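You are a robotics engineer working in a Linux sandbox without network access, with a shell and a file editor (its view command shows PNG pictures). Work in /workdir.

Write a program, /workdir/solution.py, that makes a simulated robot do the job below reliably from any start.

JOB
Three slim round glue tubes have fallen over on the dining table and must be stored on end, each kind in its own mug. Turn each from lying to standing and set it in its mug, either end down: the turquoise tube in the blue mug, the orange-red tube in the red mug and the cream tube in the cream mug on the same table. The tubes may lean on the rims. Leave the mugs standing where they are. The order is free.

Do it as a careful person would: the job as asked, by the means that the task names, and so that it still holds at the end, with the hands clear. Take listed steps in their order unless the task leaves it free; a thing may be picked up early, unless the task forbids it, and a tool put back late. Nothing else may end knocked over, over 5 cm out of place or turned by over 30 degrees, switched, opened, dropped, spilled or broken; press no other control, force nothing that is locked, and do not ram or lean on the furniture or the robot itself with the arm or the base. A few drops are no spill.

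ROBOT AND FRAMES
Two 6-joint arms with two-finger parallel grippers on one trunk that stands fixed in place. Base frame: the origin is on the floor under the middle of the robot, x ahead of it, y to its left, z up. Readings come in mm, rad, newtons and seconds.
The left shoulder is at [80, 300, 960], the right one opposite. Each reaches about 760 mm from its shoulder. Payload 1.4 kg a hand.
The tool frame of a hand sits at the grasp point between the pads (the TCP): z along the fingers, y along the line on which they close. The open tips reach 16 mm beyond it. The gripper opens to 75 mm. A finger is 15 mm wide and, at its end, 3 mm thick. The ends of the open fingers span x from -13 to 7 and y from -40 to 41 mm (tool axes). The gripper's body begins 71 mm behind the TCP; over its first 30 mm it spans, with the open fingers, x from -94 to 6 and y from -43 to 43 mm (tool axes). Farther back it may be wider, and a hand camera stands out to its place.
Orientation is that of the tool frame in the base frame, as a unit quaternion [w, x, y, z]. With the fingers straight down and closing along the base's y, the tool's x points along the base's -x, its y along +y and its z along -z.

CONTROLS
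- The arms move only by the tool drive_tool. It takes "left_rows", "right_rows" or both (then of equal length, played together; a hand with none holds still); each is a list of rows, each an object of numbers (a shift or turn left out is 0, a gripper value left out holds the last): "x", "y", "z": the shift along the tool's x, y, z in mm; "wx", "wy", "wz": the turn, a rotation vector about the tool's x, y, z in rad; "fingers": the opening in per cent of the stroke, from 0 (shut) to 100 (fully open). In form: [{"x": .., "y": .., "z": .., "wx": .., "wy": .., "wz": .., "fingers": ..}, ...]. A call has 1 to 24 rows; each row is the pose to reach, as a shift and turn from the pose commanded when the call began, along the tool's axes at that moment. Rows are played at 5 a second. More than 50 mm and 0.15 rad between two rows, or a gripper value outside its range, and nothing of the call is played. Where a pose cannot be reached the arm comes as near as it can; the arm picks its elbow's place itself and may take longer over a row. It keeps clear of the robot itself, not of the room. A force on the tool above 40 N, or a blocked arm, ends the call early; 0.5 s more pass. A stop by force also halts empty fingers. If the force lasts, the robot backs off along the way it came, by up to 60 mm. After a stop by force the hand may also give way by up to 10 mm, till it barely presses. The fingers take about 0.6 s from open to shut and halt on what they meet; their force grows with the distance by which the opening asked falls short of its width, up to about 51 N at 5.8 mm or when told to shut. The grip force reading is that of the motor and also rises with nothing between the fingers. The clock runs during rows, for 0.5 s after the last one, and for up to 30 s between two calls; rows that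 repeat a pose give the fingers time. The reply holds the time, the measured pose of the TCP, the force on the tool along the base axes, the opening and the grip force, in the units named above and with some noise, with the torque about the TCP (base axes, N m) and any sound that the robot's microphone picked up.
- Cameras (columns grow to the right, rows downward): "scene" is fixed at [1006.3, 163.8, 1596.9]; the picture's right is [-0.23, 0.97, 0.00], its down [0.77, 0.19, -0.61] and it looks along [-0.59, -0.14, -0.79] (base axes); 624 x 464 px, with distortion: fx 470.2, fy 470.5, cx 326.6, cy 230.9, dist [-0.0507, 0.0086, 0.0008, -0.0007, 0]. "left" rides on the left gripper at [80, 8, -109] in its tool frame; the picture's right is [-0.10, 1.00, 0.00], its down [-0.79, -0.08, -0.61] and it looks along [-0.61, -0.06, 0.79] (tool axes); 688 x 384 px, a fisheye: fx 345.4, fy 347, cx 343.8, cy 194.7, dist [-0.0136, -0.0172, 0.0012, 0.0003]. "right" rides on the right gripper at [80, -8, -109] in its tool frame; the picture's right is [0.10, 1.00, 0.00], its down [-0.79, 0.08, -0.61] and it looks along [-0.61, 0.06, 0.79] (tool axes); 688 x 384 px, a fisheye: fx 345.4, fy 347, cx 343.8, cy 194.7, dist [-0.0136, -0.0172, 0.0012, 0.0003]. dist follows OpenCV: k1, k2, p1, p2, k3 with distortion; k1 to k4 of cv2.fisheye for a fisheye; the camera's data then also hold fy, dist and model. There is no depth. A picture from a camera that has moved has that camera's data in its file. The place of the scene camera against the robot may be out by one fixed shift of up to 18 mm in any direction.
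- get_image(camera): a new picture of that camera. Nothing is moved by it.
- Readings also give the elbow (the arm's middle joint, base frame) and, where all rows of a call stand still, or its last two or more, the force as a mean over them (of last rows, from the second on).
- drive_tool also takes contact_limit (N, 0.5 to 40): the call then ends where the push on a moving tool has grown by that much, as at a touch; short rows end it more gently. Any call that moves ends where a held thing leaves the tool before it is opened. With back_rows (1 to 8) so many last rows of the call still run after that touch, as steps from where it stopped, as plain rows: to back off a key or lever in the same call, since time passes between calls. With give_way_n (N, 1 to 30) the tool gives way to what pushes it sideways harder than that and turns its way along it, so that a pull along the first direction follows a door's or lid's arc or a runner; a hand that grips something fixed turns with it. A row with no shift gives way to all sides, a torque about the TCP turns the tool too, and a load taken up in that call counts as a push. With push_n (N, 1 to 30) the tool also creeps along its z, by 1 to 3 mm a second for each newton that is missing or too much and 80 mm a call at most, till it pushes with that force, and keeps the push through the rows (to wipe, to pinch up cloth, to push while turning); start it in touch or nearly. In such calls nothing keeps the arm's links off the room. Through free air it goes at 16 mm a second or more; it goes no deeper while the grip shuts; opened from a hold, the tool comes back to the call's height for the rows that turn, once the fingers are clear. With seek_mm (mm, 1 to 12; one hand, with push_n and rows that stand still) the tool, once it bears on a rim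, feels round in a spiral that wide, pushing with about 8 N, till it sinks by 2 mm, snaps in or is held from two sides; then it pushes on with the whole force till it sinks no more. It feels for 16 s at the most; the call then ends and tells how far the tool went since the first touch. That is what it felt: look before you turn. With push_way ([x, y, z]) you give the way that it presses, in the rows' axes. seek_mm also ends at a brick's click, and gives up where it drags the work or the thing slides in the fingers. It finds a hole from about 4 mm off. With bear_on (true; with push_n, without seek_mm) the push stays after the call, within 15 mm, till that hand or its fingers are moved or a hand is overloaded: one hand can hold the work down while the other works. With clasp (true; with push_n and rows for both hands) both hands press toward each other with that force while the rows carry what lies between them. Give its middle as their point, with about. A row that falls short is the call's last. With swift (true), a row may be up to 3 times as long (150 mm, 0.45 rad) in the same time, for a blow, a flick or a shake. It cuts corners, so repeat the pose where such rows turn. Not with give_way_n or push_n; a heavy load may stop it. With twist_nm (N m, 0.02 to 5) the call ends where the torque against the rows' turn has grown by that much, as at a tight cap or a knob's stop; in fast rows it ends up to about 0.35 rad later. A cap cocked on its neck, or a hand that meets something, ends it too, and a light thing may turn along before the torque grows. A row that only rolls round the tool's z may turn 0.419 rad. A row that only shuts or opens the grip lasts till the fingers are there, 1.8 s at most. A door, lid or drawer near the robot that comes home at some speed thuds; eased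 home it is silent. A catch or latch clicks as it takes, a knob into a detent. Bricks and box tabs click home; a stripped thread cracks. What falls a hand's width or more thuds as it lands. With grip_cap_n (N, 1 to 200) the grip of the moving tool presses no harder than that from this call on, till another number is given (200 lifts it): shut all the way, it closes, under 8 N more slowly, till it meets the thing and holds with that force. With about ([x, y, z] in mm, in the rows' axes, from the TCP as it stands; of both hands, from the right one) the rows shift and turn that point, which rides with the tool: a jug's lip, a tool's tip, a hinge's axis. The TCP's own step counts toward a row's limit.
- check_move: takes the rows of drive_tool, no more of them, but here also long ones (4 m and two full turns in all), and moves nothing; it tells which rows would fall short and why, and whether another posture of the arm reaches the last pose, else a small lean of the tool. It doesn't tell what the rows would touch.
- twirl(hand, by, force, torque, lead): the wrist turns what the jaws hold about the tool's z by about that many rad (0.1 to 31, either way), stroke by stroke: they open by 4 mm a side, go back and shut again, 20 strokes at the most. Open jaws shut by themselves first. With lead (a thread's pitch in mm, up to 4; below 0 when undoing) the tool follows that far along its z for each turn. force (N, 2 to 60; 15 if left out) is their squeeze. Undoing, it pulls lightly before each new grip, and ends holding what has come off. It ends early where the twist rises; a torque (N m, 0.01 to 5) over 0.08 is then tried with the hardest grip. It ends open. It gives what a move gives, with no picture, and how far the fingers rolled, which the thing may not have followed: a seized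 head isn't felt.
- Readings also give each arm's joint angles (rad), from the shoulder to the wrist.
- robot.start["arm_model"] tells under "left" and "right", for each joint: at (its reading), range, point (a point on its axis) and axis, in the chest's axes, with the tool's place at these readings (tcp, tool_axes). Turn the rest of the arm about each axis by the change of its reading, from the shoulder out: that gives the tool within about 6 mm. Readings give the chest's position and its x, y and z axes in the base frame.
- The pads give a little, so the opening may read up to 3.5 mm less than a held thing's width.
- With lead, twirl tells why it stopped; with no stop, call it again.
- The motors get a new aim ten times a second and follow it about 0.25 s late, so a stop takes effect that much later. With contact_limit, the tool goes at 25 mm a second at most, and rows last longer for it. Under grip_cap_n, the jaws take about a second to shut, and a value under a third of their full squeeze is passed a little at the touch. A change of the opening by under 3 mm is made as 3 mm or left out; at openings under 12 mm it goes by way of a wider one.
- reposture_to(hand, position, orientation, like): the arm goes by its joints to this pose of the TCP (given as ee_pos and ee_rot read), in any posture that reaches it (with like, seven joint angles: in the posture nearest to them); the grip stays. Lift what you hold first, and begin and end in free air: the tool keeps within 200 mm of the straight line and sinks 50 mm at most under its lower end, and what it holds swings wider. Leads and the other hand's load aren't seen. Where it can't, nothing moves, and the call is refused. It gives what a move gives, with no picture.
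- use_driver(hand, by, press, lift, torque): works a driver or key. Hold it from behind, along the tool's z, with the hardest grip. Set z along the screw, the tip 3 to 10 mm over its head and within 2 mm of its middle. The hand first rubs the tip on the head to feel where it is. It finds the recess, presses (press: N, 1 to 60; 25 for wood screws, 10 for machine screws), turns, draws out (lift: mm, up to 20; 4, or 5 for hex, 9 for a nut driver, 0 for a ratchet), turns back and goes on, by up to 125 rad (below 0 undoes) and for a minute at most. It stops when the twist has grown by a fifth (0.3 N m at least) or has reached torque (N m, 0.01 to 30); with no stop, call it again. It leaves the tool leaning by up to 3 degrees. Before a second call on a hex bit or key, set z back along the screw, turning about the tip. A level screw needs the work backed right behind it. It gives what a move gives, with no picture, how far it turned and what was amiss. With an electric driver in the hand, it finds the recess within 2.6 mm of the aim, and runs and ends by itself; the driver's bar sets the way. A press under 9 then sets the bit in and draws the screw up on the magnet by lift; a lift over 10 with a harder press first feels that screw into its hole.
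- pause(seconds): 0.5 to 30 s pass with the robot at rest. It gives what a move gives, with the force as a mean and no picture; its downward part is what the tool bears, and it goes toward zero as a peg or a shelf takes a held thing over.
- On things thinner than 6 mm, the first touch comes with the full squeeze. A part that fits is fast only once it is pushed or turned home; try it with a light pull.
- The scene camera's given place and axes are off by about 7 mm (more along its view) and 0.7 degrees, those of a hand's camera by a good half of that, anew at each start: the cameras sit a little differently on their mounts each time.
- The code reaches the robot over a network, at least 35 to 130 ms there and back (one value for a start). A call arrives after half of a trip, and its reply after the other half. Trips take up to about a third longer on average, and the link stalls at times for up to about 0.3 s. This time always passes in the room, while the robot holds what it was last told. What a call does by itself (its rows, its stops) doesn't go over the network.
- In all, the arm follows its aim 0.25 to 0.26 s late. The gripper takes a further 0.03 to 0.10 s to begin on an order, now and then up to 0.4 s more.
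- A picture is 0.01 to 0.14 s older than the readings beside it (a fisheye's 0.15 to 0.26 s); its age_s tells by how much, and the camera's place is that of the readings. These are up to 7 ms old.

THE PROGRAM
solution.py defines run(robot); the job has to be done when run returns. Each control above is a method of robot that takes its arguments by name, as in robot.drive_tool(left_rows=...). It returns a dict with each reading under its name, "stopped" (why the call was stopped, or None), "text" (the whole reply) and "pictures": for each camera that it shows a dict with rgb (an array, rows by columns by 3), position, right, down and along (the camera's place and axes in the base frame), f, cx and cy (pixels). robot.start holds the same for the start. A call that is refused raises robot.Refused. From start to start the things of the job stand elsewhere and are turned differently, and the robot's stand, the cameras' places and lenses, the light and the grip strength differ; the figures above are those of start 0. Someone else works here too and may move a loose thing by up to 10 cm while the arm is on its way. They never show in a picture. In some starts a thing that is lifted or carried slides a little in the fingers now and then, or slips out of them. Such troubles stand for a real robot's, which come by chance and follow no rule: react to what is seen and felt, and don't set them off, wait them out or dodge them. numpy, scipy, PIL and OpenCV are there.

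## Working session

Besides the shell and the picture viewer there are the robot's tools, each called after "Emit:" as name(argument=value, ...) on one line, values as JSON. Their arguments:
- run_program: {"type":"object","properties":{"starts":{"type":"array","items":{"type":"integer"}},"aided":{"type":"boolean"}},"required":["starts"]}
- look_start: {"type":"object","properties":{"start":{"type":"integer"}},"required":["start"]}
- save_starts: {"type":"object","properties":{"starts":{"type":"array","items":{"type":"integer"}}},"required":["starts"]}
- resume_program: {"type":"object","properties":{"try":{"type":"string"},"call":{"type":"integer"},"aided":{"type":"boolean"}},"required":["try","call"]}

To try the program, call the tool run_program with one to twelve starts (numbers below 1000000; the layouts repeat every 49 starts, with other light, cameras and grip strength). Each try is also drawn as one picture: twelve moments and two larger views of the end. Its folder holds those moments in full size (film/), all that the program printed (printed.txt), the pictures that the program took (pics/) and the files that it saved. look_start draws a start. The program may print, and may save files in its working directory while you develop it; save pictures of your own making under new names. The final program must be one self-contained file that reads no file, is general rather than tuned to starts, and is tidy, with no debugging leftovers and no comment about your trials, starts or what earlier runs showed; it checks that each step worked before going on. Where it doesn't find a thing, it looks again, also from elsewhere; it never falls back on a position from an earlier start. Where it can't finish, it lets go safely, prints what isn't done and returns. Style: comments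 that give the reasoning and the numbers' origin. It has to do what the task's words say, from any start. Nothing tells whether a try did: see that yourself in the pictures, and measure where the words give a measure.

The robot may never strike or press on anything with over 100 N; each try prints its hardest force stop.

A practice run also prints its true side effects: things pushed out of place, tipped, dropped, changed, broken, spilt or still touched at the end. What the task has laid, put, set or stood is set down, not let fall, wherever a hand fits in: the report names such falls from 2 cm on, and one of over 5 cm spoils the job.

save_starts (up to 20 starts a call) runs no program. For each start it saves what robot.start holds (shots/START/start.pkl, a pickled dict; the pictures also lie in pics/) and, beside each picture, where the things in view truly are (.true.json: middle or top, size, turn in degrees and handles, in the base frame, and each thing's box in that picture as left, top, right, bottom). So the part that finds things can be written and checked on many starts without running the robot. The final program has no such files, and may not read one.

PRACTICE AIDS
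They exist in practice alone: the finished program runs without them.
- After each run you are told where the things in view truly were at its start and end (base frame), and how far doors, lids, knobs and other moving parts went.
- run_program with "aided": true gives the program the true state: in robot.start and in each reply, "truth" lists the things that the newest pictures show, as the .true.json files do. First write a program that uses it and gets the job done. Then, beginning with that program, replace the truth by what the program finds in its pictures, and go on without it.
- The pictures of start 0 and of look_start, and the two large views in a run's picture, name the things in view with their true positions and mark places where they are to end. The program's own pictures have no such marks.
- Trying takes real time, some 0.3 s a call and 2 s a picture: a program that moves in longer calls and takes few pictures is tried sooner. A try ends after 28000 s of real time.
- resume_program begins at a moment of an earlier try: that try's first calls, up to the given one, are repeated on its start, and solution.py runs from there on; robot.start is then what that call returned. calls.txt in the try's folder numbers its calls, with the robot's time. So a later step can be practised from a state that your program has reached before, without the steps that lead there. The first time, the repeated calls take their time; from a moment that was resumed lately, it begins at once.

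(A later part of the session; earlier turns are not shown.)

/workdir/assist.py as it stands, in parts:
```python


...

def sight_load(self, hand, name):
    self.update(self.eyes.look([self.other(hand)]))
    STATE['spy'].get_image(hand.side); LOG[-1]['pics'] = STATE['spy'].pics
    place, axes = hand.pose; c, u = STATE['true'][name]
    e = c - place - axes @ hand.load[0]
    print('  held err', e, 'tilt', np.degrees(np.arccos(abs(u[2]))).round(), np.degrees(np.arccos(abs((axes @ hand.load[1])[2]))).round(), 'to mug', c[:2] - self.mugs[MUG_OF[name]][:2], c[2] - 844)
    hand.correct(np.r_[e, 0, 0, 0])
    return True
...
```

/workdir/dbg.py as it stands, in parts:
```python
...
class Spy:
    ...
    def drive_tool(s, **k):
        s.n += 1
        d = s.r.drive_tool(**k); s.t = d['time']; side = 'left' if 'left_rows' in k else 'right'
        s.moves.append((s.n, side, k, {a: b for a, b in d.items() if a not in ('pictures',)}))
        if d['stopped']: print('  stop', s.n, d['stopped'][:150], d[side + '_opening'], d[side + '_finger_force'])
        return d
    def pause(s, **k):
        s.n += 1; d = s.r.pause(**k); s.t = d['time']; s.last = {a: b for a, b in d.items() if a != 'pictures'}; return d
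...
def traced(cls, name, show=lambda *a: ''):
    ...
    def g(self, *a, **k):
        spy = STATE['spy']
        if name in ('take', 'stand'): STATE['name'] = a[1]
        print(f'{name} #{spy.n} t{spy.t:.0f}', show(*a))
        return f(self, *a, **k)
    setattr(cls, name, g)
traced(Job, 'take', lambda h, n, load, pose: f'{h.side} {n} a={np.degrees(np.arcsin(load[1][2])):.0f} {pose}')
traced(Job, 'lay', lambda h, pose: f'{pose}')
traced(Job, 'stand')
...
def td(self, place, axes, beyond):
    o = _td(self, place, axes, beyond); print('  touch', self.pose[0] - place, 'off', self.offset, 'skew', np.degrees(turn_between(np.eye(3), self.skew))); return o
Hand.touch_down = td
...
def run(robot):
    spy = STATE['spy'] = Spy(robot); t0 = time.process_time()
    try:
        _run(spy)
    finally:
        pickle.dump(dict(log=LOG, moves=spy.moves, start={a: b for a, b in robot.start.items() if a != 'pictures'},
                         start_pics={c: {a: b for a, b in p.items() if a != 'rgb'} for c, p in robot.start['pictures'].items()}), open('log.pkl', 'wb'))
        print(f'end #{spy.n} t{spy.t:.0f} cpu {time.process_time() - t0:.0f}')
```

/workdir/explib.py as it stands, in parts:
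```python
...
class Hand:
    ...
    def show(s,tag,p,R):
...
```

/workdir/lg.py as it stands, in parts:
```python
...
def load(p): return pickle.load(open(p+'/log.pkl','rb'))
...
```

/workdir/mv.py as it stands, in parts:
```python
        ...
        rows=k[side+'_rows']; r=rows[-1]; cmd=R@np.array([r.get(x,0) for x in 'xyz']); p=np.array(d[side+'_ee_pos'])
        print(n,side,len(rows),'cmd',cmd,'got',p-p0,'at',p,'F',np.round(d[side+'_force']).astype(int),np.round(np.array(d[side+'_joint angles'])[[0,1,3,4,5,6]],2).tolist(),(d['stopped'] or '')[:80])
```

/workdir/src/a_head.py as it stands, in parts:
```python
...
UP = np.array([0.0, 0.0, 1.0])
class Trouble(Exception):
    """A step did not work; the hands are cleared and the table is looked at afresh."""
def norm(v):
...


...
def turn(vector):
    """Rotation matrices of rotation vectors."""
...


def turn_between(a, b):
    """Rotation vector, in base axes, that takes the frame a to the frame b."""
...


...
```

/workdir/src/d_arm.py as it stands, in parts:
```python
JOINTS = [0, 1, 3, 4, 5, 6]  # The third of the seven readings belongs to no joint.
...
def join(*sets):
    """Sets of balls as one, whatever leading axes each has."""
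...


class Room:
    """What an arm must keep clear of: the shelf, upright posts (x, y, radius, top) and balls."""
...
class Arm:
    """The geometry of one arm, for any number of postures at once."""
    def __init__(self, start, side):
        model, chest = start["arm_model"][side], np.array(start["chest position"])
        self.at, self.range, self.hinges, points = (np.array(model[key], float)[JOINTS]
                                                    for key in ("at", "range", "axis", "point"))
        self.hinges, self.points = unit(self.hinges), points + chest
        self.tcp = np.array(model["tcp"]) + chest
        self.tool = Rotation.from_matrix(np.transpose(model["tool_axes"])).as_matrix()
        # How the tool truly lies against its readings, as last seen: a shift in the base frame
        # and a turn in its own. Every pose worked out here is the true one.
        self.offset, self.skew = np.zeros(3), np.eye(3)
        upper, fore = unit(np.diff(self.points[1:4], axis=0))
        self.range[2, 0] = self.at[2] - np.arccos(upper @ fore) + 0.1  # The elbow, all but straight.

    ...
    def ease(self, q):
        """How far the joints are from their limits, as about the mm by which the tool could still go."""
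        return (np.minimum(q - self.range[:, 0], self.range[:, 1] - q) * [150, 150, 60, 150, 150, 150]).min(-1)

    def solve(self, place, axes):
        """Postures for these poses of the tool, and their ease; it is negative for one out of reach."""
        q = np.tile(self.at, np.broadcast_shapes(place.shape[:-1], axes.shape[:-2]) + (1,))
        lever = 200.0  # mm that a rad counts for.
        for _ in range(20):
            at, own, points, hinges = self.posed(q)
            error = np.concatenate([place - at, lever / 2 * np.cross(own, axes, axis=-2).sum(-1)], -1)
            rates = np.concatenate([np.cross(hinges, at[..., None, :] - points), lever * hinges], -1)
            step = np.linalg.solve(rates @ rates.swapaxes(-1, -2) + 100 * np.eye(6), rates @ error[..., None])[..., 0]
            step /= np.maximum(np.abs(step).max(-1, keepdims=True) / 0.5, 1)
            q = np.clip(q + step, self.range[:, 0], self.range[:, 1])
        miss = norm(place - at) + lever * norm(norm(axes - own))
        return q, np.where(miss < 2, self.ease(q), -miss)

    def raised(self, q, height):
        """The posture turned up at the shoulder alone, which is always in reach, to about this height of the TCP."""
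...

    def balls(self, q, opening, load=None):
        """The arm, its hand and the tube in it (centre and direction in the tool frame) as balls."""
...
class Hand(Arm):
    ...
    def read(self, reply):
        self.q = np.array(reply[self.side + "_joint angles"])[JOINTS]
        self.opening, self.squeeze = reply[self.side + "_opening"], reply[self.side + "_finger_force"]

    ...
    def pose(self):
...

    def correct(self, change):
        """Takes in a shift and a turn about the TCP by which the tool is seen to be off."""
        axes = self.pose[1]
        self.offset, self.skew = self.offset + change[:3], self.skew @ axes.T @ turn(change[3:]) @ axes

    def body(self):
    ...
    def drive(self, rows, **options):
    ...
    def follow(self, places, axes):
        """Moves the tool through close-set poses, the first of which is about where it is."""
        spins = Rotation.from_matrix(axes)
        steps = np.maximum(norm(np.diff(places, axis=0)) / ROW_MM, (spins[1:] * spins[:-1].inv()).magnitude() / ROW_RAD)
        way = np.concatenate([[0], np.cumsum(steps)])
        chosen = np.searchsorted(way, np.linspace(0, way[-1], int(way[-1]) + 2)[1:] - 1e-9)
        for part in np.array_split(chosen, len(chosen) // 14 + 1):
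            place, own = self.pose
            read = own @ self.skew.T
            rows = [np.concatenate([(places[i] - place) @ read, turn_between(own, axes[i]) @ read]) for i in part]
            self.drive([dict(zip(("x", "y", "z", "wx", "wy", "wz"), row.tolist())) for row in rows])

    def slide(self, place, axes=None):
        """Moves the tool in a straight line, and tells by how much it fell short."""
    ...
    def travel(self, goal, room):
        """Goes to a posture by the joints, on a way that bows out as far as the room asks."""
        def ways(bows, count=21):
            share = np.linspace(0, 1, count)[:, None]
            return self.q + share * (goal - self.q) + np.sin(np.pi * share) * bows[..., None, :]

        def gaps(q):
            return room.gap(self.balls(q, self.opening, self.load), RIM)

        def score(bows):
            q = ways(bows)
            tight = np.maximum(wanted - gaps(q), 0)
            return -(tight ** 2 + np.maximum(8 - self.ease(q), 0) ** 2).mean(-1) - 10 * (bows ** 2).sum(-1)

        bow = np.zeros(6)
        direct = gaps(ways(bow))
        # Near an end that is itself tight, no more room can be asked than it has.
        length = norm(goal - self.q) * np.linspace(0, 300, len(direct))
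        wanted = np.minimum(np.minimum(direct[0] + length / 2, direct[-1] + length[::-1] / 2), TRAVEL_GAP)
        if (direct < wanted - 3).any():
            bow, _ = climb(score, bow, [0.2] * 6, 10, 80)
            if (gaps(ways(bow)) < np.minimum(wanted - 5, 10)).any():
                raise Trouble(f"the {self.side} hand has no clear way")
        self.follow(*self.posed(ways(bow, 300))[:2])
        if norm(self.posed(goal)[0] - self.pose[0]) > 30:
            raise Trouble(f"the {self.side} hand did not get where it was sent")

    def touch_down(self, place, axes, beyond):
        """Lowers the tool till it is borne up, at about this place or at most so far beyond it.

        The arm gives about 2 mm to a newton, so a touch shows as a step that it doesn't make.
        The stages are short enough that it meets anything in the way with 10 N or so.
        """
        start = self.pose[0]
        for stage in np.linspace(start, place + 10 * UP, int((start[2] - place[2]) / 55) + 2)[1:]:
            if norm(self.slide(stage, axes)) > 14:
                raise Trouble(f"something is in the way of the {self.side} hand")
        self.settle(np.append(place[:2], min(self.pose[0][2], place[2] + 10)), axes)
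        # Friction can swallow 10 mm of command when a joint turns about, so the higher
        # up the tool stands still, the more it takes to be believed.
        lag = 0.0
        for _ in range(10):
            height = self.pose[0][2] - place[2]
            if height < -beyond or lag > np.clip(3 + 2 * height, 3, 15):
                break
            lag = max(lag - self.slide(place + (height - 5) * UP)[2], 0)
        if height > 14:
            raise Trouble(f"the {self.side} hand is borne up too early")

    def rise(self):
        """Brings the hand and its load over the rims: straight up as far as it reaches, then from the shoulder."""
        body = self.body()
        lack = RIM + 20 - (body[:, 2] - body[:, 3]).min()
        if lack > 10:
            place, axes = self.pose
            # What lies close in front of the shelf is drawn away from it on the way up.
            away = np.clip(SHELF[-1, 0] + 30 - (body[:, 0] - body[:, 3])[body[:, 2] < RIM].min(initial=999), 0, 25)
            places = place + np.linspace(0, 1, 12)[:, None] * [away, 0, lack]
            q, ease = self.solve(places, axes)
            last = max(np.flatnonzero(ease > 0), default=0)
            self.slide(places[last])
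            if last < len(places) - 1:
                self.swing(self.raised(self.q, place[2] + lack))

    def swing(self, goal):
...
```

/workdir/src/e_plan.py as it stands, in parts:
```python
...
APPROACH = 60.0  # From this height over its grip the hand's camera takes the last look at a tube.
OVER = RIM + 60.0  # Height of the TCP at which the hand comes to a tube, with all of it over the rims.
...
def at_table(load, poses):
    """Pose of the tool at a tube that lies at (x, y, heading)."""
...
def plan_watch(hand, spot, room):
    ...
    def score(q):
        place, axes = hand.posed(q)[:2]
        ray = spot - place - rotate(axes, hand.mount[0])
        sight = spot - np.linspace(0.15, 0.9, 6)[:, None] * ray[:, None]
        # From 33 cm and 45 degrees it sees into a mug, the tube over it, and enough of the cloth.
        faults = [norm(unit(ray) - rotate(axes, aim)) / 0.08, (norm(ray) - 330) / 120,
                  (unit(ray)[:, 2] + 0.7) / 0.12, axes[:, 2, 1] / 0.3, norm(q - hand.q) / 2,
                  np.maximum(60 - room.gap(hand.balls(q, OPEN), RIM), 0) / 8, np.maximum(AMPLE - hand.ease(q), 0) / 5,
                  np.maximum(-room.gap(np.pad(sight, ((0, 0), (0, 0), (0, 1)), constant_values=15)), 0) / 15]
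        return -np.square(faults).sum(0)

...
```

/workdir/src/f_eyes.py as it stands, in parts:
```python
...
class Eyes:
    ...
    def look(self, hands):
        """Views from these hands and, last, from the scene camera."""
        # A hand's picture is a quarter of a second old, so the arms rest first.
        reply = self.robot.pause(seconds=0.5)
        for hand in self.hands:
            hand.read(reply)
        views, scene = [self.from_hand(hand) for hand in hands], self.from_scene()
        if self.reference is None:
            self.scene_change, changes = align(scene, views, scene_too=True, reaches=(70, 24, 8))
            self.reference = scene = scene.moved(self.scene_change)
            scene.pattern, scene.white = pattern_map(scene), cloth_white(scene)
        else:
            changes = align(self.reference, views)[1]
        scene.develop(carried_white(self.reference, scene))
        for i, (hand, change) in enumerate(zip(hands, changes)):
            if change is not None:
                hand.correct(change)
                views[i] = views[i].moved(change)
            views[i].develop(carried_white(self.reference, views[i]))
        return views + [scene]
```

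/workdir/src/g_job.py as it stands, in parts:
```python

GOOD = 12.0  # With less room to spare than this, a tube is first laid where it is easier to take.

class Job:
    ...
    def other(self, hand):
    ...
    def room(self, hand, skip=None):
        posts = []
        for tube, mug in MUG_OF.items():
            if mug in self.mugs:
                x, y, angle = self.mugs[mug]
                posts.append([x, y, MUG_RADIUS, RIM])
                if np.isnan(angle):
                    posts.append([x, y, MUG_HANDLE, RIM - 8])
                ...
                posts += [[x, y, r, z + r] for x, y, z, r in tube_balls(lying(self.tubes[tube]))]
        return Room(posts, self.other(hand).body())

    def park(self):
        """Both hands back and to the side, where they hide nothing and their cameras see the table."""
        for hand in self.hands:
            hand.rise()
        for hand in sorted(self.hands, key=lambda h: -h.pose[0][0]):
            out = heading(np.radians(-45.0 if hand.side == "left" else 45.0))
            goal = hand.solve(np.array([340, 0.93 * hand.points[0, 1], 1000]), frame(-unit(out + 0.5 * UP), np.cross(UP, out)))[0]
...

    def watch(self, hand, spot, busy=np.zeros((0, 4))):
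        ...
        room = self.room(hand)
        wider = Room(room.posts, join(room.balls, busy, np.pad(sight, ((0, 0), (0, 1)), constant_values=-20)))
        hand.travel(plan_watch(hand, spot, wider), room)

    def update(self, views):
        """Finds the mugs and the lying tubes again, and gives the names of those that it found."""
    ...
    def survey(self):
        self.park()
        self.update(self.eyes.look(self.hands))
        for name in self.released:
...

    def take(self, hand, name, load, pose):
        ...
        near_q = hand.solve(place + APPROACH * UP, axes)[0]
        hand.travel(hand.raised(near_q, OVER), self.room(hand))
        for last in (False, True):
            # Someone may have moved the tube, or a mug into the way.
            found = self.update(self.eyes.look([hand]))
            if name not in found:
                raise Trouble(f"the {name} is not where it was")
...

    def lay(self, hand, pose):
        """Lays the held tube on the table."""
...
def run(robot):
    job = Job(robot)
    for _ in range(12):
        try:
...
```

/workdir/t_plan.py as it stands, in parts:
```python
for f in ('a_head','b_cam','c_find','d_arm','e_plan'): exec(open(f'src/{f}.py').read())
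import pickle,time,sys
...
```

```bash
cd /workdir && cat > t_v.py <<'E'
for f in ('a_head','b_cam','c_find','d_arm','e_plan'): exec(open(f'src/{f}.py').read())
import pickle,glob
np.set_printoptions(precision=0,suppress=True,linewidth=200)
for f in sorted(glob.glob('runs/00[89]*/log.pkl')):
    D=pickle.load(open(f,'rb')); A={s:Arm(D['start'],s) for s in('left','right')}; G=[]
    for n,side,k,d in D['moves']:
        B=[A[s].balls(np.array(d[s+'_joint angles'])[JOINTS],d[s+'_opening']) for s in A]
        g=norm(B[0][:,None,:3]-B[1][None,:,:3])-B[0][:,None,3]-B[1][None,:,3]; i,j=np.unravel_index(g.argmin(),g.shape)
        if 'other arm' in d['text'] or 'blocked' in d['text']: print(f,n,g.min().round(),i,j,d['text'][d['text'].index('right_elbow'):][35:150].replace('\n',' '))
        else: G.append((g.min().round(),i,j))
    print(f,'free min',[tuple(map(int,x)) for x in sorted(G)[:3]])
E
python t_v.py
```

```text
runs/008_start0/log.pkl free min [(49, 34, 24), (59, 24, 4), (66, 33, 19)]
runs/008_start3/log.pkl free min [(58, 24, 4), (59, 24, 35), (60, 34, 24)]
runs/009_start1/log.pkl free min [(52, 24, 35), (53, 24, 35), (55, 24, 35)]
runs/009_start11/log.pkl free min [(60, 34, 24), (62, 24, 4), (68, 33, 19)]
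runs/009_start17/log.pkl free min [(32, 35, 18), (37, 35, 18), (40, 35, 18)]
runs/009_start2/log.pkl 167 218.0 19 12 ] right joints allow a turn about the tool's z of: [0.0, 0.0] chest position: [0.1, -0.2, 960.2] chest axes: [[1.0,
runs/009_start2/log.pkl free min [(33, 18, 34), (36, 18, 33), (45, 18, 12)]
runs/009_start4/log.pkl free min [(51, 32, 18), (56, 35, 13), (58, 34, 13)]
runs/009_start5/log.pkl free min [(55, 24, 35), (56, 34, 24), (58, 24, 35)]
runs/009_start6/log.pkl 80 35.0 18 35 ] right hand out of reach, approached as far as the arm can: row 7 (row 7: the arm would meet the other arm; short 
runs/009_start6/log.pkl 82 35.0 18 35 ] right hand out of reach, approached as far as the arm can: row 1 (row 1: the arm would meet the other arm; short 
runs/009_start6/log.pkl 83 35.0 18 35 ] right hand out of reach, approached as far as the arm can: row 1 (row 1: the arm would meet the other arm; short 
runs/009_start6/log.pkl 84 34.0 18 35 ] right hand out of reach, approached as far as the arm can: row 1 (row 1: the arm would meet the other arm; short 
runs/009_start6/log.pkl 85 33.0 18 35 ] right hand out of reach, approached as far as the arm can: row 1 (row 1: the arm would meet the other arm; short 
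runs/009_start6/log.pkl 124 30.0 18 35 ] right hand out of reach, approached as far as the arm can: row 7 (row 7: the arm would meet the other arm; short 
runs/009_start6/log.pkl 126 30.0 18 35 ] right hand out of reach, approached as far as the arm can: row 1 (row 1: the arm would meet the other arm; short 
runs/009_start6/log.pkl 164 39.0 18 35 ] right hand out of reach, approached as far as the arm can: row 5 (row 5: the arm would meet the other arm; short 
runs/009_start6/log.pkl 235 28.0 18 35 ] right hand out of reach, approached as far as the arm can: row 7 (row 7: the arm would meet the other arm; short 
runs/009_start6/log.pkl free min [(33, 24, 35), (33, 24, 35), (33, 24, 35)]
runs/009_start9/log.pkl free min [(35, 18, 35), (43, 18, 35), (52, 4, 34)]
```

```bash
cd /workdir && python mv.py runs/009_start2 76 82;  python mv.py runs/009_start2 162 170; python mv.py runs/009_start2 202 206; python - <<'E'
import pickle
D=pickle.load(open(f'/workdir/runs/009_start2/log.pkl','rb'))
for n,side,k,d in D['moves']:
    t=d['text']
    if 'out of reach' in t or d['stopped']: print(n,t[t.index('right_elbow'):][35:200].replace('\n',' '), d['stopped'])
E
```

```text
76 right 1 cmd [ 3.3 -0.2 -5. ] got [ 2.   0.5 -0.8] at [ 528.6 -310.9  776.8] F [-14   0   2] [-0.1, 1.17, 0.83, 1.18, 1.53, 0.74] 
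77 right 6 cmd [0. 0. 0.] got [ 2.4  0.  -0.2] at [ 531.  -310.9  776.6] F [1 0 2] [-0.1, 1.18, 0.82, 1.18, 1.52, 0.74] 
78 right 4 cmd [-0.1  0.1 85.3] got [-3.   0.6 74.5] at [ 528.  -310.3  851.1] F [-1  0 -2] [-0.1, 1.14, 0.6, 1.45, 1.52, 0.74] 
79 right 2 cmd [ 8.6 -0.9 45.5] got [28.6 -2.1 47.7] at [ 556.6 -312.4  898.8] F [-10   1  -2] [-0.1, 1.12, 0.44, 1.48, 1.53, 0.74] 
80 right 11 cmd [118.7  70.1 187.9] got [110.4  67.4 148.5] at [ 667.  -245.  1047.3] F [ 0  0 -8] [0.0, 1.04, 0.18, 1.07, 1.38, 0.5] 
82 right 10 cmd [-121.5  -67.9 -126.4] got [-106.   -62.9 -107.4] at [ 561.  -307.9  939.9] F [-1  0  0] [-0.09, 0.96, 0.57, 1.39, 1.52, 0.73] 
162 right 4 cmd [ 0.  -0.1 88.2] got [-0.8  1.8 83.7] at [ 529.2 -295.3  860.5] F [-2  0 -2] [-0.08, 1.13, 0.59, 1.47, 1.51, 0.78] 
163 right 2 cmd [ 6.8 -0.5 38.2] got [18.8 -1.7 33.3] at [ 548.  -297.   893.8] F [11 -1  0] [-0.08, 1.1, 0.5, 1.48, 1.51, 0.78] 
164 right 12 cmd [129.2  72.6 202.7] got [123.7  70.2 170.4] at [ 671.7 -226.8 1064.2] F [-2 -1 -7] [0.03, 1.04, 0.16, 1.03, 1.36, 0.53] 
166 right 10 cmd [-127.9  -72.  -140.4] got [ -79.5  -68.6 -116.8] at [ 592.2 -295.4  947.4] F [4 0 4] [-0.08, 1.23, 0.03, 1.55, 1.47, 0.72] 
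167 right 3 cmd [-48.3  -3.9 -23.8] got [ -1.4  -2.6 -37.3] at [ 590.8 -298.   910.1] F [1 0 0] [-0.08, 1.3, 0.03, 1.54, 1.48, 0.73] stopped in row 3 (right hand): the arm was blocked; the commanded pose is now th
168 right 13 cmd [-46.7  -1.   13.3] got [-46.3  -1.5  16.3] at [ 544.5 -299.5  926.4] F [-13   1  -4] [-0.08, 0.93, 0.68, 1.38, 1.52, 0.77] 
169 right 4 cmd [-15.7   2.4 -89.5] got [-18.2   2.3 -92.6] at [ 526.3 -297.2  833.8] F [-9  0  0] [-0.08, 1.1, 0.74, 1.35, 1.52, 0.78] 
170 right 1 cmd [  1.3  -0.3 -23.6] got [  5.5  -0.5 -16.7] at [ 531.8 -297.7  817.1] F [ 4 -1  2] [-0.08, 1.13, 0.76, 1.29, 1.52, 0.78] 
202 right 1 cmd [ 1.3 -0.1 -5. ] got [ 3.3 -0.3 -3.2] at [ 529.8 -295.6  777.2] F [-5  1  1] [-0.08, 1.2, 0.78, 1.22, 1.51, 0.78] 
203 right 1 cmd [-1.8  0.9 -5. ] got [ 0.9  0.9 -0.6] at [ 530.7 -294.7  776.6] F [ 7 -1  4] [-0.08, 1.2, 0.79, 1.22, 1.5, 0.78] 
204 right 6 cmd [0. 0. 0.] got [ 0.9  1.3 -0.3] at [ 531.6 -293.4  776.3] F [0 0 3] [-0.08, 1.19, 0.8, 1.2, 1.5, 0.78] 
205 right 4 cmd [ 0.2  0.1 76.9] got [-2.8 -0.1 49.3] at [ 528.8 -293.5  825.6] F [ 4 -1  0] [-0.08, 1.18, 0.64, 1.4, 1.5, 0.78] stopped in row 4 (right hand): the held thing left the tool; the commanded pose 
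206 right 6 cmd [0. 0. 0.] got [-2.6  0.7 -1.3] at [ 526.2 -292.8  824.3] F [-4  0  0] [-0.08, 1.18, 0.65, 1.4, 1.5, 0.78] 
122 ] right hand out of reach, approached as far as the arm can: row 2 (row 2: the arm is stretched; short by 8.0 mm and 0.052 rad) right joints allow a turn about the t None
124 ] right hand out of reach, approached as far as the arm can: row 3 (row 3: joint 4 at its end (1 is at the shoulder); short by 8.0 mm and 0.035 rad) right joints all None
167 ] right joints allow a turn about the tool's z of: [0.0, 0.0] chest position: [0.1, -0.2, 960.2] chest axes: [[1.0, 0.0, 0.0], [0.0, 1.0, 0.0], [0.0, 0.0, 1.0]] stop stopped in row 3 (right hand): the arm was blocked; the commanded pose is now the measured one
205 ] right joints allow a turn about the tool's z of: [1.222, -0.524] chest position: [0.1, -0.2, 960.2] chest axes: [[1.0, 0.0, 0.0], [0.0, 1.0, 0.0], [0.0, 0.0, 1.0]] stopped in row 4 (right hand): the held thing left the tool; the commanded pose is now the measured one
```

```bash
cd /workdir && python - <<'E'
s=open('src/d_arm.py').read()
s=s.replace('''        axes = self.pose[1]
        self.offset, self.skew = self.offset + change[:3], self.skew @ axes.T @ turn(change[3:]) @ axes
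''','''        self.offset, self.skew = self.offset + change[:3], self.skew @ turn(change[3:] @ self.pose[1])
''')
s=s.replace('''np.arccos(upper @ fore) + 0.1  # The elbow, all but straight.''','''np.arccos(upper @ fore) + 0.15''')
s=s.replace('''        upper, fore = unit''','''        # The elbow stays short of straight: there the arm may flip it to the other side.
        upper, fore = unit''')
s=s.replace('[150, 150, 60, 150, 150, 150]','[150, 150, 40, 150, 150, 150]')
s=s.replace('''        for part in np.array_split(chosen, len(chosen) // 14 + 1):
            place, own = self.pose
            read = own @ self.skew.T
            rows = [np.concatenate([(places[i] - place) @ read, turn_between(own, axes[i]) @ read]) for i in part]
            self.drive([dict(zip(("x", "y", "z", "wx", "wy", "wz"), row.tolist())) for row in rows])
''','''        last = 0
        for part in np.array_split(chosen, len(chosen) // 14 + 1):
            place, own = self.pose
            behind = places[last] - place
            if norm(behind) > 40:
                raise Trouble(f"the {self.side} hand does not follow")
            shifts = places[part] - place - np.linspace(1, 0, len(part) + 1)[1:, None] * behind
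            read, last = own @ self.skew.T, part[-1]
            rows = np.hstack([shifts @ read, turn_between(own, axes[part]) @ read])
            self.drive([dict(zip(("x", "y", "z", "wx", "wy", "wz"), row)) for row in rows.tolist()])
''')
s=s.replace('''            return -(tight ** 2 + np.maximum(8 - self.ease(q), 0) ** 2).mean(-1) - 10 * (bows ** 2).sum(-1)
''','''            strained = np.maximum(np.minimum(self.ease(ways(np.zeros(6))), 25) - self.ease(q), 0)
            return -(tight ** 2 + 4 * strained ** 2).mean(-1) - 10 * (bows ** 2).sum(-1)
''')
s=s.replace('self.pose[0]) > 30:','self.pose[0]) > 40:')
i=s.index('    def touch_down'); j=s.index('    def rise')
s=s[:i]+'''    def touch_down(self, place, axes, beyond):
        """Lowers the tool till it is borne up, at about this place or at most so far beyond it.

        The arm gives about 2 mm to a newton, so a touch shows as steps that it doesn't make.
        But friction too swallows up to 25 mm when the joints turn about: the higher up the
        tool stands still, the more of such steps it takes to be believed.
        """
        height, missed = self.pose[0][2] - place[2], 0.0
        while height > -beyond and missed < np.clip(3 + 1.5 * height, 3, 32):
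            step = np.clip(0.6 * height, 5, 25)
            short = -self.slide(place + (height - step) * UP, axes)[2]
            height, missed = height - step + short, missed + short if short > 0.5 * step else 0.0
        if height > 14:
            raise Trouble(f"something is in the way of the {self.side} hand")

'''+s[j:]
s=s.replace('''            q, ease = self.solve(places, axes)
            last = max(np.flatnonzero(ease > 0), default=0)
''','''            ease = self.solve(places, axes)[1]
            last = max(np.flatnonzero((ease > 12) | (places[:, 2] < place[2] + 45)))
''')
open('src/d_arm.py','w').write(s)
s=open('src/e_plan.py').read()
s=s.replace('(norm(ray) - 330) / 120','(norm(ray) - 400) / 100').replace('From 33 cm','From 40 cm')
open('src/e_plan.py','w').write(s)
s=open('src/f_eyes.py').read()
s=s.replace('''                hand.correct(change)
''','''                hand.correct(change)
                # A hand that points down reads its height truly; what is off there is its camera's seat.
                hand.offset[2] = 0.0
''')
open('src/f_eyes.py','w').write(s)
s=open('src/g_job.py').read()
s=s.replace('return Room(posts, self.other(hand).body())','return Room(posts, self.other(hand).body() + ARMS_APART)')
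s=s.replace('join(room.balls, busy,','join(room.balls, busy + ARMS_APART,')
s=s.replace('''GOOD = 12.0''','''ARMS_APART = np.array([0, 0, 0, 35.0])  # The robot lets its arms come no nearer than this.
GOOD = 12.0''')
s=s.replace('''    def park(self):
        """Both hands back and to the side, where they hide nothing and their cameras see the table."""
        for hand in self.hands:
            hand.rise()
        for hand in sorted(self.hands, key=lambda h: -h.pose[0][0]):''','''    def park(self, hands):
        """Takes hands back and to the side, where they hide nothing and their cameras see the table."""
        for hand in hands:
            hand.rise()
        for hand in sorted(hands, key=lambda h: -h.pose[0][2]):''').replace('        self.park()\n','        self.park(self.hands)\n')
s=s.replace('''                hand.rise()
                self.lay(hand, self.source)''','''                hand.rise()
                self.park([self.other(hand)])
                self.lay(hand, self.source)''')
s=s.replace('''        hand.travel(hand.raised(near_q, OVER), self.room(hand))
        hand.swing(near_q)
''','''        hand.travel(hand.raised(near_q, OVER), self.room(hand))
        self.update(self.eyes.look([hand]))
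        place, axes = at_table(hand.load, pose)
        hand.swing(hand.solve(place + APPROACH * UP, axes)[0])
''').replace('for _ in range(12):','for _ in range(20):')
open('src/g_job.py','w').write(s)
s=open('dbg.py').read()
s=s.replace("print('  touch', self.pose[0] - place, 'off', self.offset, 'skew', np.degrees(turn_between(np.eye(3), self.skew)))","print(f'  td{(self.pose[0] - place)[2]:+.0f}', end='')")
s=s.replace("print(f'{name} #{spy.n} t{spy.t:.0f}', show(*a))","print(('\\n' if name == 'take' else ' | ') + f'{name} #{spy.n}', show(*a), end='')")
s=s.replace("f'{h.side} {n} a={np.degrees(np.arcsin(load[1][2])):.0f} {pose}'","f'{h.side[0]} {n[:4]} a{np.degrees(np.arcsin(load[1][2])):.0f} {pose[0]:.0f},{pose[1]:.0f}'").replace("lambda h, pose: f'{pose}'","lambda h, pose: f'{pose[0]:.0f},{pose[1]:.0f}'")
s=s.replace("        return d\n    def pause","        if 'out of reach' in d['text']: t = d['text']; print('  REACH', s.n, t[t.index('out of reach') + 45:][:70], end='')\n        return d\n    def pause")
s=s.replace("print('  stop', s.n, d['stopped'][:150], d[side + '_opening'], d[side + '_finger_force'])","print('  STOP', s.n, d['stopped'][:70], d[side + '_opening'], end=' ')")
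s=s.replace("print(f'end #","print(f'\\nend #")
open('dbg.py','w').write(s)
s=open('assist.py').read()
i=s.index("    print('  held err'"); j=s.index("    hand.correct")
s=s[:i]+"    print(f' e{norm(e):.0f}', end='')\n"+s[j:]
open('assist.py','w').write(s)
E
./build.sh dbg.py assist.py; python t_plan.py | cut -c1-150 | awk 'NR%3==1'
```

```text
0 C r -207 a 20 l 15 SHIFT 16 r [0.5 0.  3. ] [ 525.  -150.     3.1]->[ 530.  -150.     2.4] | T r   20 a  5 l  0 | R l   20 a 10 l  0 3.2
3 C r    9 a -5 l  0 SHIFT 20 r [0. 0. 3.] [ 475.  -200.     3.1]->[ 470.  -190.     2.3] | T r   20 a 15 l  0 | R l   20 a 15 l  0 3.2
6 C r    9 a -5 l  0 SHIFT 20 r [0. 0. 3.] [ 475.  -200.     3.1]->[ 470.  -190.     2.3] | T r   20 a 15 l  0 | R r   20 a  5 l  0 3.1
9 C r  -14 a-10 l  0 SHIFT 20 r [0.5 0.  3. ] [ 525.  -200.     3.1]->[ 530.  -190.     2.3] | T r   20 a 10 l  0 | R l   20 a  5 l  0 3.4
12 C r   14 a  0 l  0 | T r   20 a 15 l  0 | R l   20 a  5 l  0 1.0
15 C r   20 a 10 l  0 | T r   20 a 15 l  0 | R l   20 a 15 l  0 1.0
18 C r   19 a  5 l  0 | T l   20 a  5 l  0 | R r   20 a 10 l  0 1.3
21 C r  -19 a-10 l  0 SHIFT 20 r [0.5 0.  3. ] [ 525.  -200.     3.1]->[ 530.  -190.     2.3] | T r   20 a 10 l  0 | R l   20 a  5 l  0 3.0
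24 C r   -0 a-10 l  0 SHIFT 20 r [0.5 0.  3. ] [ 525.  -250.     3.1]->[ 490.  -270.     2.2] | T r   20 a 15 l  0 | R r   20 a 10 l  0 2.8
27 C r  -21 a-10 l  0 SHIFT 20 r [0.5 0.  3. ] [ 525.  -200.     3.1]->[ 530.  -190.     2.3] | T r   20 a 10 l  0 | R l   20 a  5 l  0 3.2
30 C r    9 a -5 l  0 SHIFT 20 r [0. 0. 3.] [ 475.  -200.     3.1]->[ 470.  -190.     2.3] | T r   20 a 15 l  0 | R l   20 a 15 l  0 2.7
33 R l    9 a -5 l  0 SHIFT 20 l [0. 0. 3.] [491.  216.    2.4]->[450.  230.    2.4] | T l   18 a  0 l  0 | C r   20 a 15 l  0 3.1
36 C r   19 a  5 l  0 | T l   20 a  5 l  0 | R l   20 a 15 l  0 0.9
39 C r  -17 a-10 l  0 SHIFT 20 r [0.5 0.  3. ] [ 525.  -200.     3.1]->[ 530.  -190.     2.3] | T r   20 a 10 l  0 | R l   20 a  5 l  0 2.7
42 C r   14 a  0 l  0 | T r   20 a 15 l  0 | R l   20 a  5 l  0 0.9
45 C r   20 a 10 l  0 | T r   20 a 15 l  0 | R l   20 a 10 l  0 0.9
48 C r   19 a  5 l  0 | T l   20 a  5 l  0 | R l   20 a 15 l  0 0.9
```

Emit:
run_program(starts=[2,6,13,14,18,21,33,34,46,47], aided=true)

```text
start 2: the program ran to its end; ended at 320 s after 254 calls; force stops 0; side effects: none; picture: runs/010_start2/film.png
truly, at the start (base frame, mm): glue tube middle [375.0, -170.0, 774.0], turned -90.0 degrees; mug middle [637.0, -92.0, 807.0], turned 148.0 degrees; glue tube middle [345.0, -50.0, 774.0], turned -90.0 degrees; mug middle [585.0, 106.0, 807.0], turned -68.0 degrees; glue tube middle [525.0, -250.0, 774.0], turned -90.0 degrees; mug middle [794.0, -139.0, 807.0], turned -102.0 degrees; mobile phone middle [510.0, 320.0, 765.0], turned -140.0 degrees
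truly, at the end (base frame, mm): glue tube middle [641.0, -106.0, 839.0], turned -62.0 degrees; mug middle [637.0, -92.0, 807.0], turned 148.0 degrees; glue tube middle [581.0, 125.0, 841.0], turned -50.0 degrees; mug middle [585.0, 106.0, 807.0], turned -68.0 degrees; glue tube middle [803.0, -122.0, 841.0], turned 148.0 degrees; mug middle [794.0, -139.0, 807.0], turned -102.0 degrees; mobile phone middle [510.0, 320.0, 765.0], turned -140.0 degrees
truly, parts that move: remote control channel button slides from 0 (shut) to 3 (open) mm: -0 at the start, -0 to -0 on the way, -0 at the end; remote control power button slides from 0 (shut) to 3 (open) mm: -0 at the start, -0 to -0 on the way, -0 at the end

take #6 r crea a-10 525,-250  td+1 | lay #21 530,-250  td+1
take #43 r crea a10 526,-253  td+2  STOP 60 stopped in row 5 (right hand): the held thing left the tool; the comma 0.0 Trouble: the tube has left the right hand.

take #71 r crea a10 517,-252  td+2 | stand #88  e15  td-4 e6
take #121 r turq a15 375,-170  td+0  STOP 137 stopped in row 2 (right hand): the held thing left the tool; the comma 0.0 Trouble: the tube has left the right hand.

take #146 r turq a0 449,-168  td-0 | stand #162  e20 e3  td-4 e3
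take #200 r oran a15 345,-50  td+2 | stand #217  e17 e3  td-4 e3
end #254 t320 cpu 29

start 6: the program ran to its end; ended at 225 s after 196 calls; force stops 0; side effects: none; picture: runs/010_start6/film.png
truly, at the start (base frame, mm): glue tube middle [325.0, -120.0, 774.0], turned -90.0 degrees; mug middle [560.0, -1.0, 807.0], turned 27.0 degrees; glue tube middle [295.0, 0.0, 774.0], turned -90.0 degrees; mug middle [434.0, 195.0, 807.0], turned 95.0 degrees; glue tube middle [475.0, -200.0, 774.0], turned -90.0 degrees; mug middle [725.0, -223.0, 807.0], turned -118.0 degrees; mobile phone middle [460.0, 370.0, 765.0], turned -140.0 degrees
truly, at the end (base frame, mm): glue tube middle [547.0, -9.0, 841.0], turned -58.0 degrees; mug middle [560.0, -1.0, 807.0], turned 27.0 degrees; glue tube middle [443.0, 176.0, 841.0], turned -160.0 degrees; mug middle [434.0, 195.0, 807.0], turned 95.0 degrees; glue tube middle [731.0, -207.0, 841.0], turned 83.0 degrees; mug middle [725.0, -223.0, 807.0], turned -118.0 degrees; mobile phone middle [460.0, 370.0, 765.0], turned -140.0 degrees
truly, parts that move: remote control channel button slides from 0 (shut) to 3 (open) mm: -0 at the start, -0 to -0 on the way, -0 at the end; remote control power button slides from 0 (shut) to 3 (open) mm: -0 at the start, -0 to -0 on the way, -0 at the end

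take #6 r crea a0 475,-200  td-2 | lay #22 470,-190  td-0
take #44 r crea a10 465,-196  td+6 | stand #61  e22 e1  td-2 e2
take #100 r turq a15 325,-120  td-2 | stand #116  e11  td-4 e1
take #146 l oran a0 295,0  td+0 | stand #161  e14 e2  td-3 e2
end #196 t224 cpu 25

start 13: the program ran to its end; ended at 183 s after 154 calls; force stops 0; side effects: none; picture: runs/010_start13/film.png
truly, at the start (base frame, mm): glue tube middle [325.0, -70.0, 774.0], turned -90.0 degrees; mug middle [581.0, 7.0, 807.0], turned 132.0 degrees; glue tube middle [295.0, 50.0, 774.0], turned -90.0 degrees; mug middle [541.0, 153.0, 807.0], turned 171.0 degrees; glue tube middle [475.0, -150.0, 774.0], turned -90.0 degrees; mug middle [748.0, -134.0, 807.0], turned -98.0 degrees; mobile phone middle [460.0, 420.0, 765.0], turned -140.0 degrees
truly, at the end (base frame, mm): glue tube middle [599.0, -6.0, 841.0], turned -36.0 degrees; mug middle [581.0, 7.0, 807.0], turned 132.0 degrees; glue tube middle [570.0, 150.0, 841.0], turned 46.0 degrees; mug middle [541.0, 153.0, 807.0], turned 171.0 degrees; glue tube middle [555.0, -107.0, 774.0], turned 95.0 degrees; mug middle [748.0, -134.0, 807.0], turned -98.0 degrees; mobile phone middle [460.0, 420.0, 765.0], turned -140.0 degrees
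truly, parts that move: remote control channel button slides from 0 (shut) to 3 (open) mm: -0 at the start, -0 to -0 on the way, -0 at the end; remote control power button slides from 0 (shut) to 3 (open) mm: -0 at the start, -0 to -0 on the way, -0 at the end

take #6 r crea a0 475,-150Trouble: things have moved about the cream tube.

take #22 r turq a15 325,-70  td+5 | stand #39  e26 e3  td-3 e0
take #76 l oran a15 295,50  td+1 | stand #92   STOP 93 stopped in row 5 (left hand): the held thing left the tool; the comman 0.0 Trouble: the tube has left the left hand.

take #101 l oran a30 396,-47  td+4 | stand #118  e8 e1  td-2 e1Not done: the cream tube was not seen to stand in the cream mug.

end #154 t182 cpu 34

start 14: the program ran to its end; ended at 237 s after 205 calls; force stops 0; side effects: none; picture: runs/010_start14/film.png
truly, at the start (base frame, mm): glue tube middle [375.0, -170.0, 774.0], turned -90.0 degrees; mug middle [646.0, -96.0, 807.0], turned 29.0 degrees; glue tube middle [345.0, -50.0, 774.0], turned -90.0 degrees; mug middle [572.0, 127.0, 807.0], turned 41.0 degrees; glue tube middle [525.0, -250.0, 774.0], turned -90.0 degrees; mug middle [808.0, -194.0, 807.0], turned -176.0 degrees; mobile phone middle [510.0, 320.0, 765.0], turned -140.0 degrees
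truly, at the end (base frame, mm): glue tube middle [630.0, -107.0, 841.0], turned -71.0 degrees; mug middle [646.0, -96.0, 807.0], turned 28.0 degrees; glue tube middle [559.0, 113.0, 841.0], turned -41.0 degrees; mug middle [572.0, 127.0, 807.0], turned 41.0 degrees; glue tube middle [813.0, -198.0, 840.0], turned 143.0 degrees; mug middle [808.0, -194.0, 807.0], turned -176.0 degrees; mobile phone middle [510.0, 320.0, 765.0], turned -140.0 degrees
truly, parts that move: remote control channel button slides from 0 (shut) to 3 (open) mm: -0 at the start, -0 to -0 on the way, -0 at the end; remote control power button slides from 0 (shut) to 3 (open) mm: -0 at the start, -0 to -0 on the way, -0 at the end

take #6 r crea a-10 525,-250  td-1 | lay #21 510,-250  td-1
take #43 r crea a10 512,-250  td-2 | stand #60  e7 e1  td-6 e3
take #100 r turq a15 375,-170  td+2 | stand #117  e12 e2  td-2 e1
take #153 r oran a10 345,-50  td+1 | stand #170  e11 e3  td-2 e1
end #205 t236 cpu 25

start 18: the program ran to its end; ended at 186 s after 160 calls; force stops 0; side effects: none; picture: runs/010_start18/film.png
truly, at the start (base frame, mm): glue tube middle [275.0, -70.0, 774.0], turned -90.0 degrees; mug middle [498.0, 20.0, 807.0], turned -117.0 degrees; glue tube middle [245.0, 50.0, 774.0], turned -90.0 degrees; mug middle [405.0, 228.0, 807.0], turned 160.0 degrees; glue tube middle [425.0, -150.0, 774.0], turned -90.0 degrees; mug middle [659.0, -142.0, 807.0], turned -23.0 degrees; mobile phone middle [410.0, 420.0, 765.0], turned -140.0 degrees
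truly, at the end (base frame, mm): glue tube middle [515.0, 37.0, 841.0], turned -112.0 degrees; mug middle [498.0, 20.0, 807.0], turned -117.0 degrees; glue tube middle [429.0, 221.0, 841.0], turned -127.0 degrees; mug middle [405.0, 228.0, 807.0], turned 160.0 degrees; glue tube middle [645.0, -137.0, 841.0], turned -66.0 degrees; mug middle [659.0, -142.0, 807.0], turned -23.0 degrees; mobile phone middle [410.0, 420.0, 765.0], turned -140.0 degrees
truly, parts that move: remote control channel button slides from 0 (shut) to 3 (open) mm: -0 at the start, -0 to -0 on the way, -0 at the end; remote control power button slides from 0 (shut) to 3 (open) mm: -0 at the start, -0 to -0 on the way, -0 at the end

take #7 r crea a0 425,-150  td-1 | stand #22  e22 e1  td-4 e2
take #60 l turq a5 275,-70  td+3 | stand #77  e14 e0  td-2 e2
take #112 l oran a10 245,50  td+1 | stand #128  e12 e1  td-3 e3
end #160 t186 cpu 19

start 21: the program ran to its end; ended at 228 s after 194 calls; force stops 0; side effects: none; picture: runs/010_start21/film.png
truly, at the start (base frame, mm): glue tube middle [375.0, -120.0, 774.0], turned -90.0 degrees; mug middle [654.0, -46.0, 807.0], turned -8.0 degrees; glue tube middle [345.0, 0.0, 774.0], turned -90.0 degrees; mug middle [603.0, 118.0, 807.0], turned 66.0 degrees; glue tube middle [525.0, -200.0, 774.0], turned -90.0 degrees; mug middle [781.0, -189.0, 807.0], turned -71.0 degrees; mobile phone middle [510.0, 370.0, 765.0], turned -140.0 degrees
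truly, at the end (base frame, mm): glue tube middle [637.0, -42.0, 841.0], turned -69.0 degrees; mug middle [654.0, -46.0, 807.0], turned -8.0 degrees; glue tube middle [597.0, 101.0, 841.0], turned -118.0 degrees; mug middle [603.0, 118.0, 807.0], turned 66.0 degrees; glue tube middle [779.0, -173.0, 841.0], turned 148.0 degrees; mug middle [781.0, -189.0, 807.0], turned -71.0 degrees; mobile phone middle [510.0, 370.0, 765.0], turned -140.0 degrees
truly, parts that move: remote control channel button slides from 0 (shut) to 3 (open) mm: -0 at the start, -0 to -0 on the way, -0 at the end; remote control power button slides from 0 (shut) to 3 (open) mm: -0 at the start, -0 to -0 on the way, -0 at the end

take #6 r crea a-10 525,-200  td-1 | lay #21 530,-190  td-0
take #42 r crea a10 521,-197  td+4 | stand #59  e11 e1  td-5 e2
take #97 r turq a10 375,-120  td-0 | stand #113  e6  td-2 e2
take #143 l oran a5 345,0  td+1 | stand #159  e6 e2  td+0 e3
end #194 t227 cpu 23

start 33: the program ran to its end; ended at 249 s after 223 calls; force stops 0; side effects: none; picture: runs/010_start33/film.png
truly, at the start (base frame, mm): glue tube middle [428.0, 110.0, 774.0], turned -135.0 degrees; mug middle [697.0, 0.0, 807.0], turned -51.0 degrees; glue tube middle [491.0, 216.0, 774.0], turned -135.0 degrees; mug middle [761.0, 180.0, 807.0], turned -4.0 degrees; glue tube middle [477.0, -53.0, 774.0], turned -135.0 degrees; mug middle [703.0, -257.0, 807.0], turned -153.0 degrees
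truly, at the end (base frame, mm): glue tube middle [675.0, 21.0, 838.0], turned -85.0 degrees; mug middle [697.0, 0.0, 807.0], turned -51.0 degrees; glue tube middle [747.0, 186.0, 841.0], turned 164.0 degrees; mug middle [761.0, 180.0, 807.0], turned -4.0 degrees; glue tube middle [725.0, -250.0, 841.0], turned 90.0 degrees; mug middle [703.0, -257.0, 807.0], turned -153.0 degrees
truly, parts that move: remote control channel button slides from 0 (shut) to 3 (open) mm: -0 at the start, -0 to -0 on the way, -0 at the end; remote control power button slides from 0 (shut) to 3 (open) mm: -0 at the start, -0 to -0 on the way, -0 at the end

take #6 l oran a0 491,216Trouble: things have moved about the orange-red tube.

take #20 l oran a-10 534,129  td+7 | lay #37 490,190  td+4
take #58 l oran a5 485,190  td+0 | stand #74  e41 e4  td-5 e5
take #114 l turq a10 428,110  td-2 | stand #131  e44 e4  td-5 e4
take #171 r crea a15 477,-53  td+1 | stand #187  e9 e0  td-5 e1
end #223 t249 cpu 29

start 34: the program ran to its end; ended at 279 s after 235 calls; force stops 0; side effects: none; picture: runs/010_start34/film.png
truly, at the start (base frame, mm): glue tube middle [375.0, -70.0, 774.0], turned -90.0 degrees; mug middle [595.0, -28.0, 807.0], turned -169.0 degrees; glue tube middle [345.0, 50.0, 774.0], turned -90.0 degrees; mug middle [529.0, 207.0, 807.0], turned 127.0 degrees; glue tube middle [525.0, -150.0, 774.0], turned -90.0 degrees; mug middle [805.0, -108.0, 807.0], turned 40.0 degrees; mobile phone middle [510.0, 420.0, 765.0], turned -140.0 degrees
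truly, at the end (base frame, mm): glue tube middle [617.0, -26.0, 841.0], turned -17.0 degrees; mug middle [595.0, -28.0, 807.0], turned -169.0 degrees; glue tube middle [548.0, 191.0, 841.0], turned -9.0 degrees; mug middle [529.0, 207.0, 807.0], turned 127.0 degrees; glue tube middle [797.0, -122.0, 841.0], turned -50.0 degrees; mug middle [805.0, -108.0, 807.0], turned 40.0 degrees; mobile phone middle [510.0, 420.0, 765.0], turned -140.0 degrees
truly, parts that move: remote control channel button slides from 0 (shut) to 3 (open) mm: -0 at the start, -0 to -0 on the way, -0 at the end; remote control power button slides from 0 (shut) to 3 (open) mm: -0 at the start, -0 to -0 on the way, -0 at the end

take #6 r crea a-10 525,-150  td+3  STOP 21 stopped in row 5 (right hand): the held thing left the tool; the comma 5.5 Trouble: the tube has left the right hand.

take #28 r crea a-20 542,-175  td+6 | lay #44 530,-170  td+0
take #65 r crea a5 530,-174  td+5 | stand #82  e25  td-0 e4
take #112 r turq a0 375,-70  td+2 | stand #128  e37 e3  td-6 e2
take #166 l oran a10 345,50  td+2  STOP 183 stopped in row 4 (left hand): the held thing left the tool; the comman 0.0 Trouble: the tube has left the left hand.

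take #191 l oran a0 365,30  td-0 | stand #207  e15  td-4 e2
end #235 t278 cpu 31

start 46: the program ran to its end; ended at 218 s after 198 calls; force stops 0; side effects: none; picture: runs/010_start46/film.png
truly, at the start (base frame, mm): glue tube middle [275.0, -170.0, 774.0], turned -90.0 degrees; mug middle [528.0, -131.0, 807.0], turned 22.0 degrees; glue tube middle [245.0, -50.0, 774.0], turned -90.0 degrees; mug middle [390.0, 146.0, 807.0], turned 130.0 degrees; glue tube middle [425.0, -250.0, 774.0], turned -90.0 degrees; mug middle [685.0, -183.0, 807.0], turned 108.0 degrees; mobile phone middle [410.0, 320.0, 765.0], turned -140.0 degrees
truly, at the end (base frame, mm): glue tube middle [515.0, -140.0, 841.0], turned -73.0 degrees; mug middle [528.0, -131.0, 807.0], turned 22.0 degrees; glue tube middle [403.0, 130.0, 841.0], turned -178.0 degrees; mug middle [390.0, 146.0, 807.0], turned 130.0 degrees; glue tube middle [693.0, -205.0, 841.0], turned -90.0 degrees; mug middle [685.0, -183.0, 807.0], turned 108.0 degrees; mobile phone middle [410.0, 320.0, 765.0], turned -140.0 degrees
truly, parts that move: remote control channel button slides from 0 (shut) to 3 (open) mm: -0 at the start, -0 to -0 on the way, -0 at the end; remote control power button slides from 0 (shut) to 3 (open) mm: -0 at the start, -0 to -0 on the way, -0 at the end

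take #6 r crea a0 425,-250  td-2 | lay #22 430,-270  td-0
take #42 r crea a5 429,-269  td-1 | stand #58  e10 e3  td+2 e7
take #96 r turq a15 275,-170  td+1 | stand #112  e9 e2  td-4 e3
take #148 l oran a15 245,-50  td+3 | stand #166  e15 e1  td-4 e2
end #198 t218 cpu 24

start 47: the program ran to its end; ended at 270 s after 229 calls; force stops 0; side effects: none; picture: runs/010_start47/film.png
truly, at the start (base frame, mm): glue tube middle [325.0, -120.0, 774.0], turned -90.0 degrees; mug middle [572.0, -78.0, 807.0], turned 116.0 degrees; glue tube middle [295.0, 0.0, 774.0], turned -90.0 degrees; mug middle [489.0, 175.0, 807.0], turned -13.0 degrees; glue tube middle [475.0, -200.0, 774.0], turned -90.0 degrees; mug middle [764.0, -153.0, 807.0], turned 178.0 degrees; mobile phone middle [460.0, 370.0, 765.0], turned -140.0 degrees
truly, at the end (base frame, mm): glue tube middle [590.0, -95.0, 841.0], turned -60.0 degrees; mug middle [572.0, -78.0, 807.0], turned 116.0 degrees; glue tube middle [476.0, 178.0, 841.0], turned -148.0 degrees; mug middle [489.0, 175.0, 807.0], turned -13.0 degrees; glue tube middle [771.0, -154.0, 838.0], turned -65.0 degrees; mug middle [764.0, -153.0, 807.0], turned 178.0 degrees; mobile phone middle [460.0, 370.0, 765.0], turned -140.0 degrees
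truly, parts that move: remote control channel button slides from 0 (shut) to 3 (open) mm: -0 at the start, -0 to -0 on the way, -0 at the end; remote control power button slides from 0 (shut) to 3 (open) mm: -0 at the start, -0 to -0 on the way, -0 at the end

take #6 r crea a-20 475,-200  td-3 | lay #22 470,-190  td+3
take #44 r crea a10 472,-188  td+1 | stand #61  e17 e3  td-4 e1
take #100 r turq a15 325,-120  td+4  STOP 116 stopped in row 4 (right hand): the held thing left the tool; the comma 0.0 Trouble: the tube has left the right hand.

take #125 r turq a15 336,-121  td+5 | stand #142  e20 e3  td-3 e3
take #180 l oran a15 295,0  td+2 | stand #196  e10 e2  td-5 e2
end #229 t269 cpu 28
```

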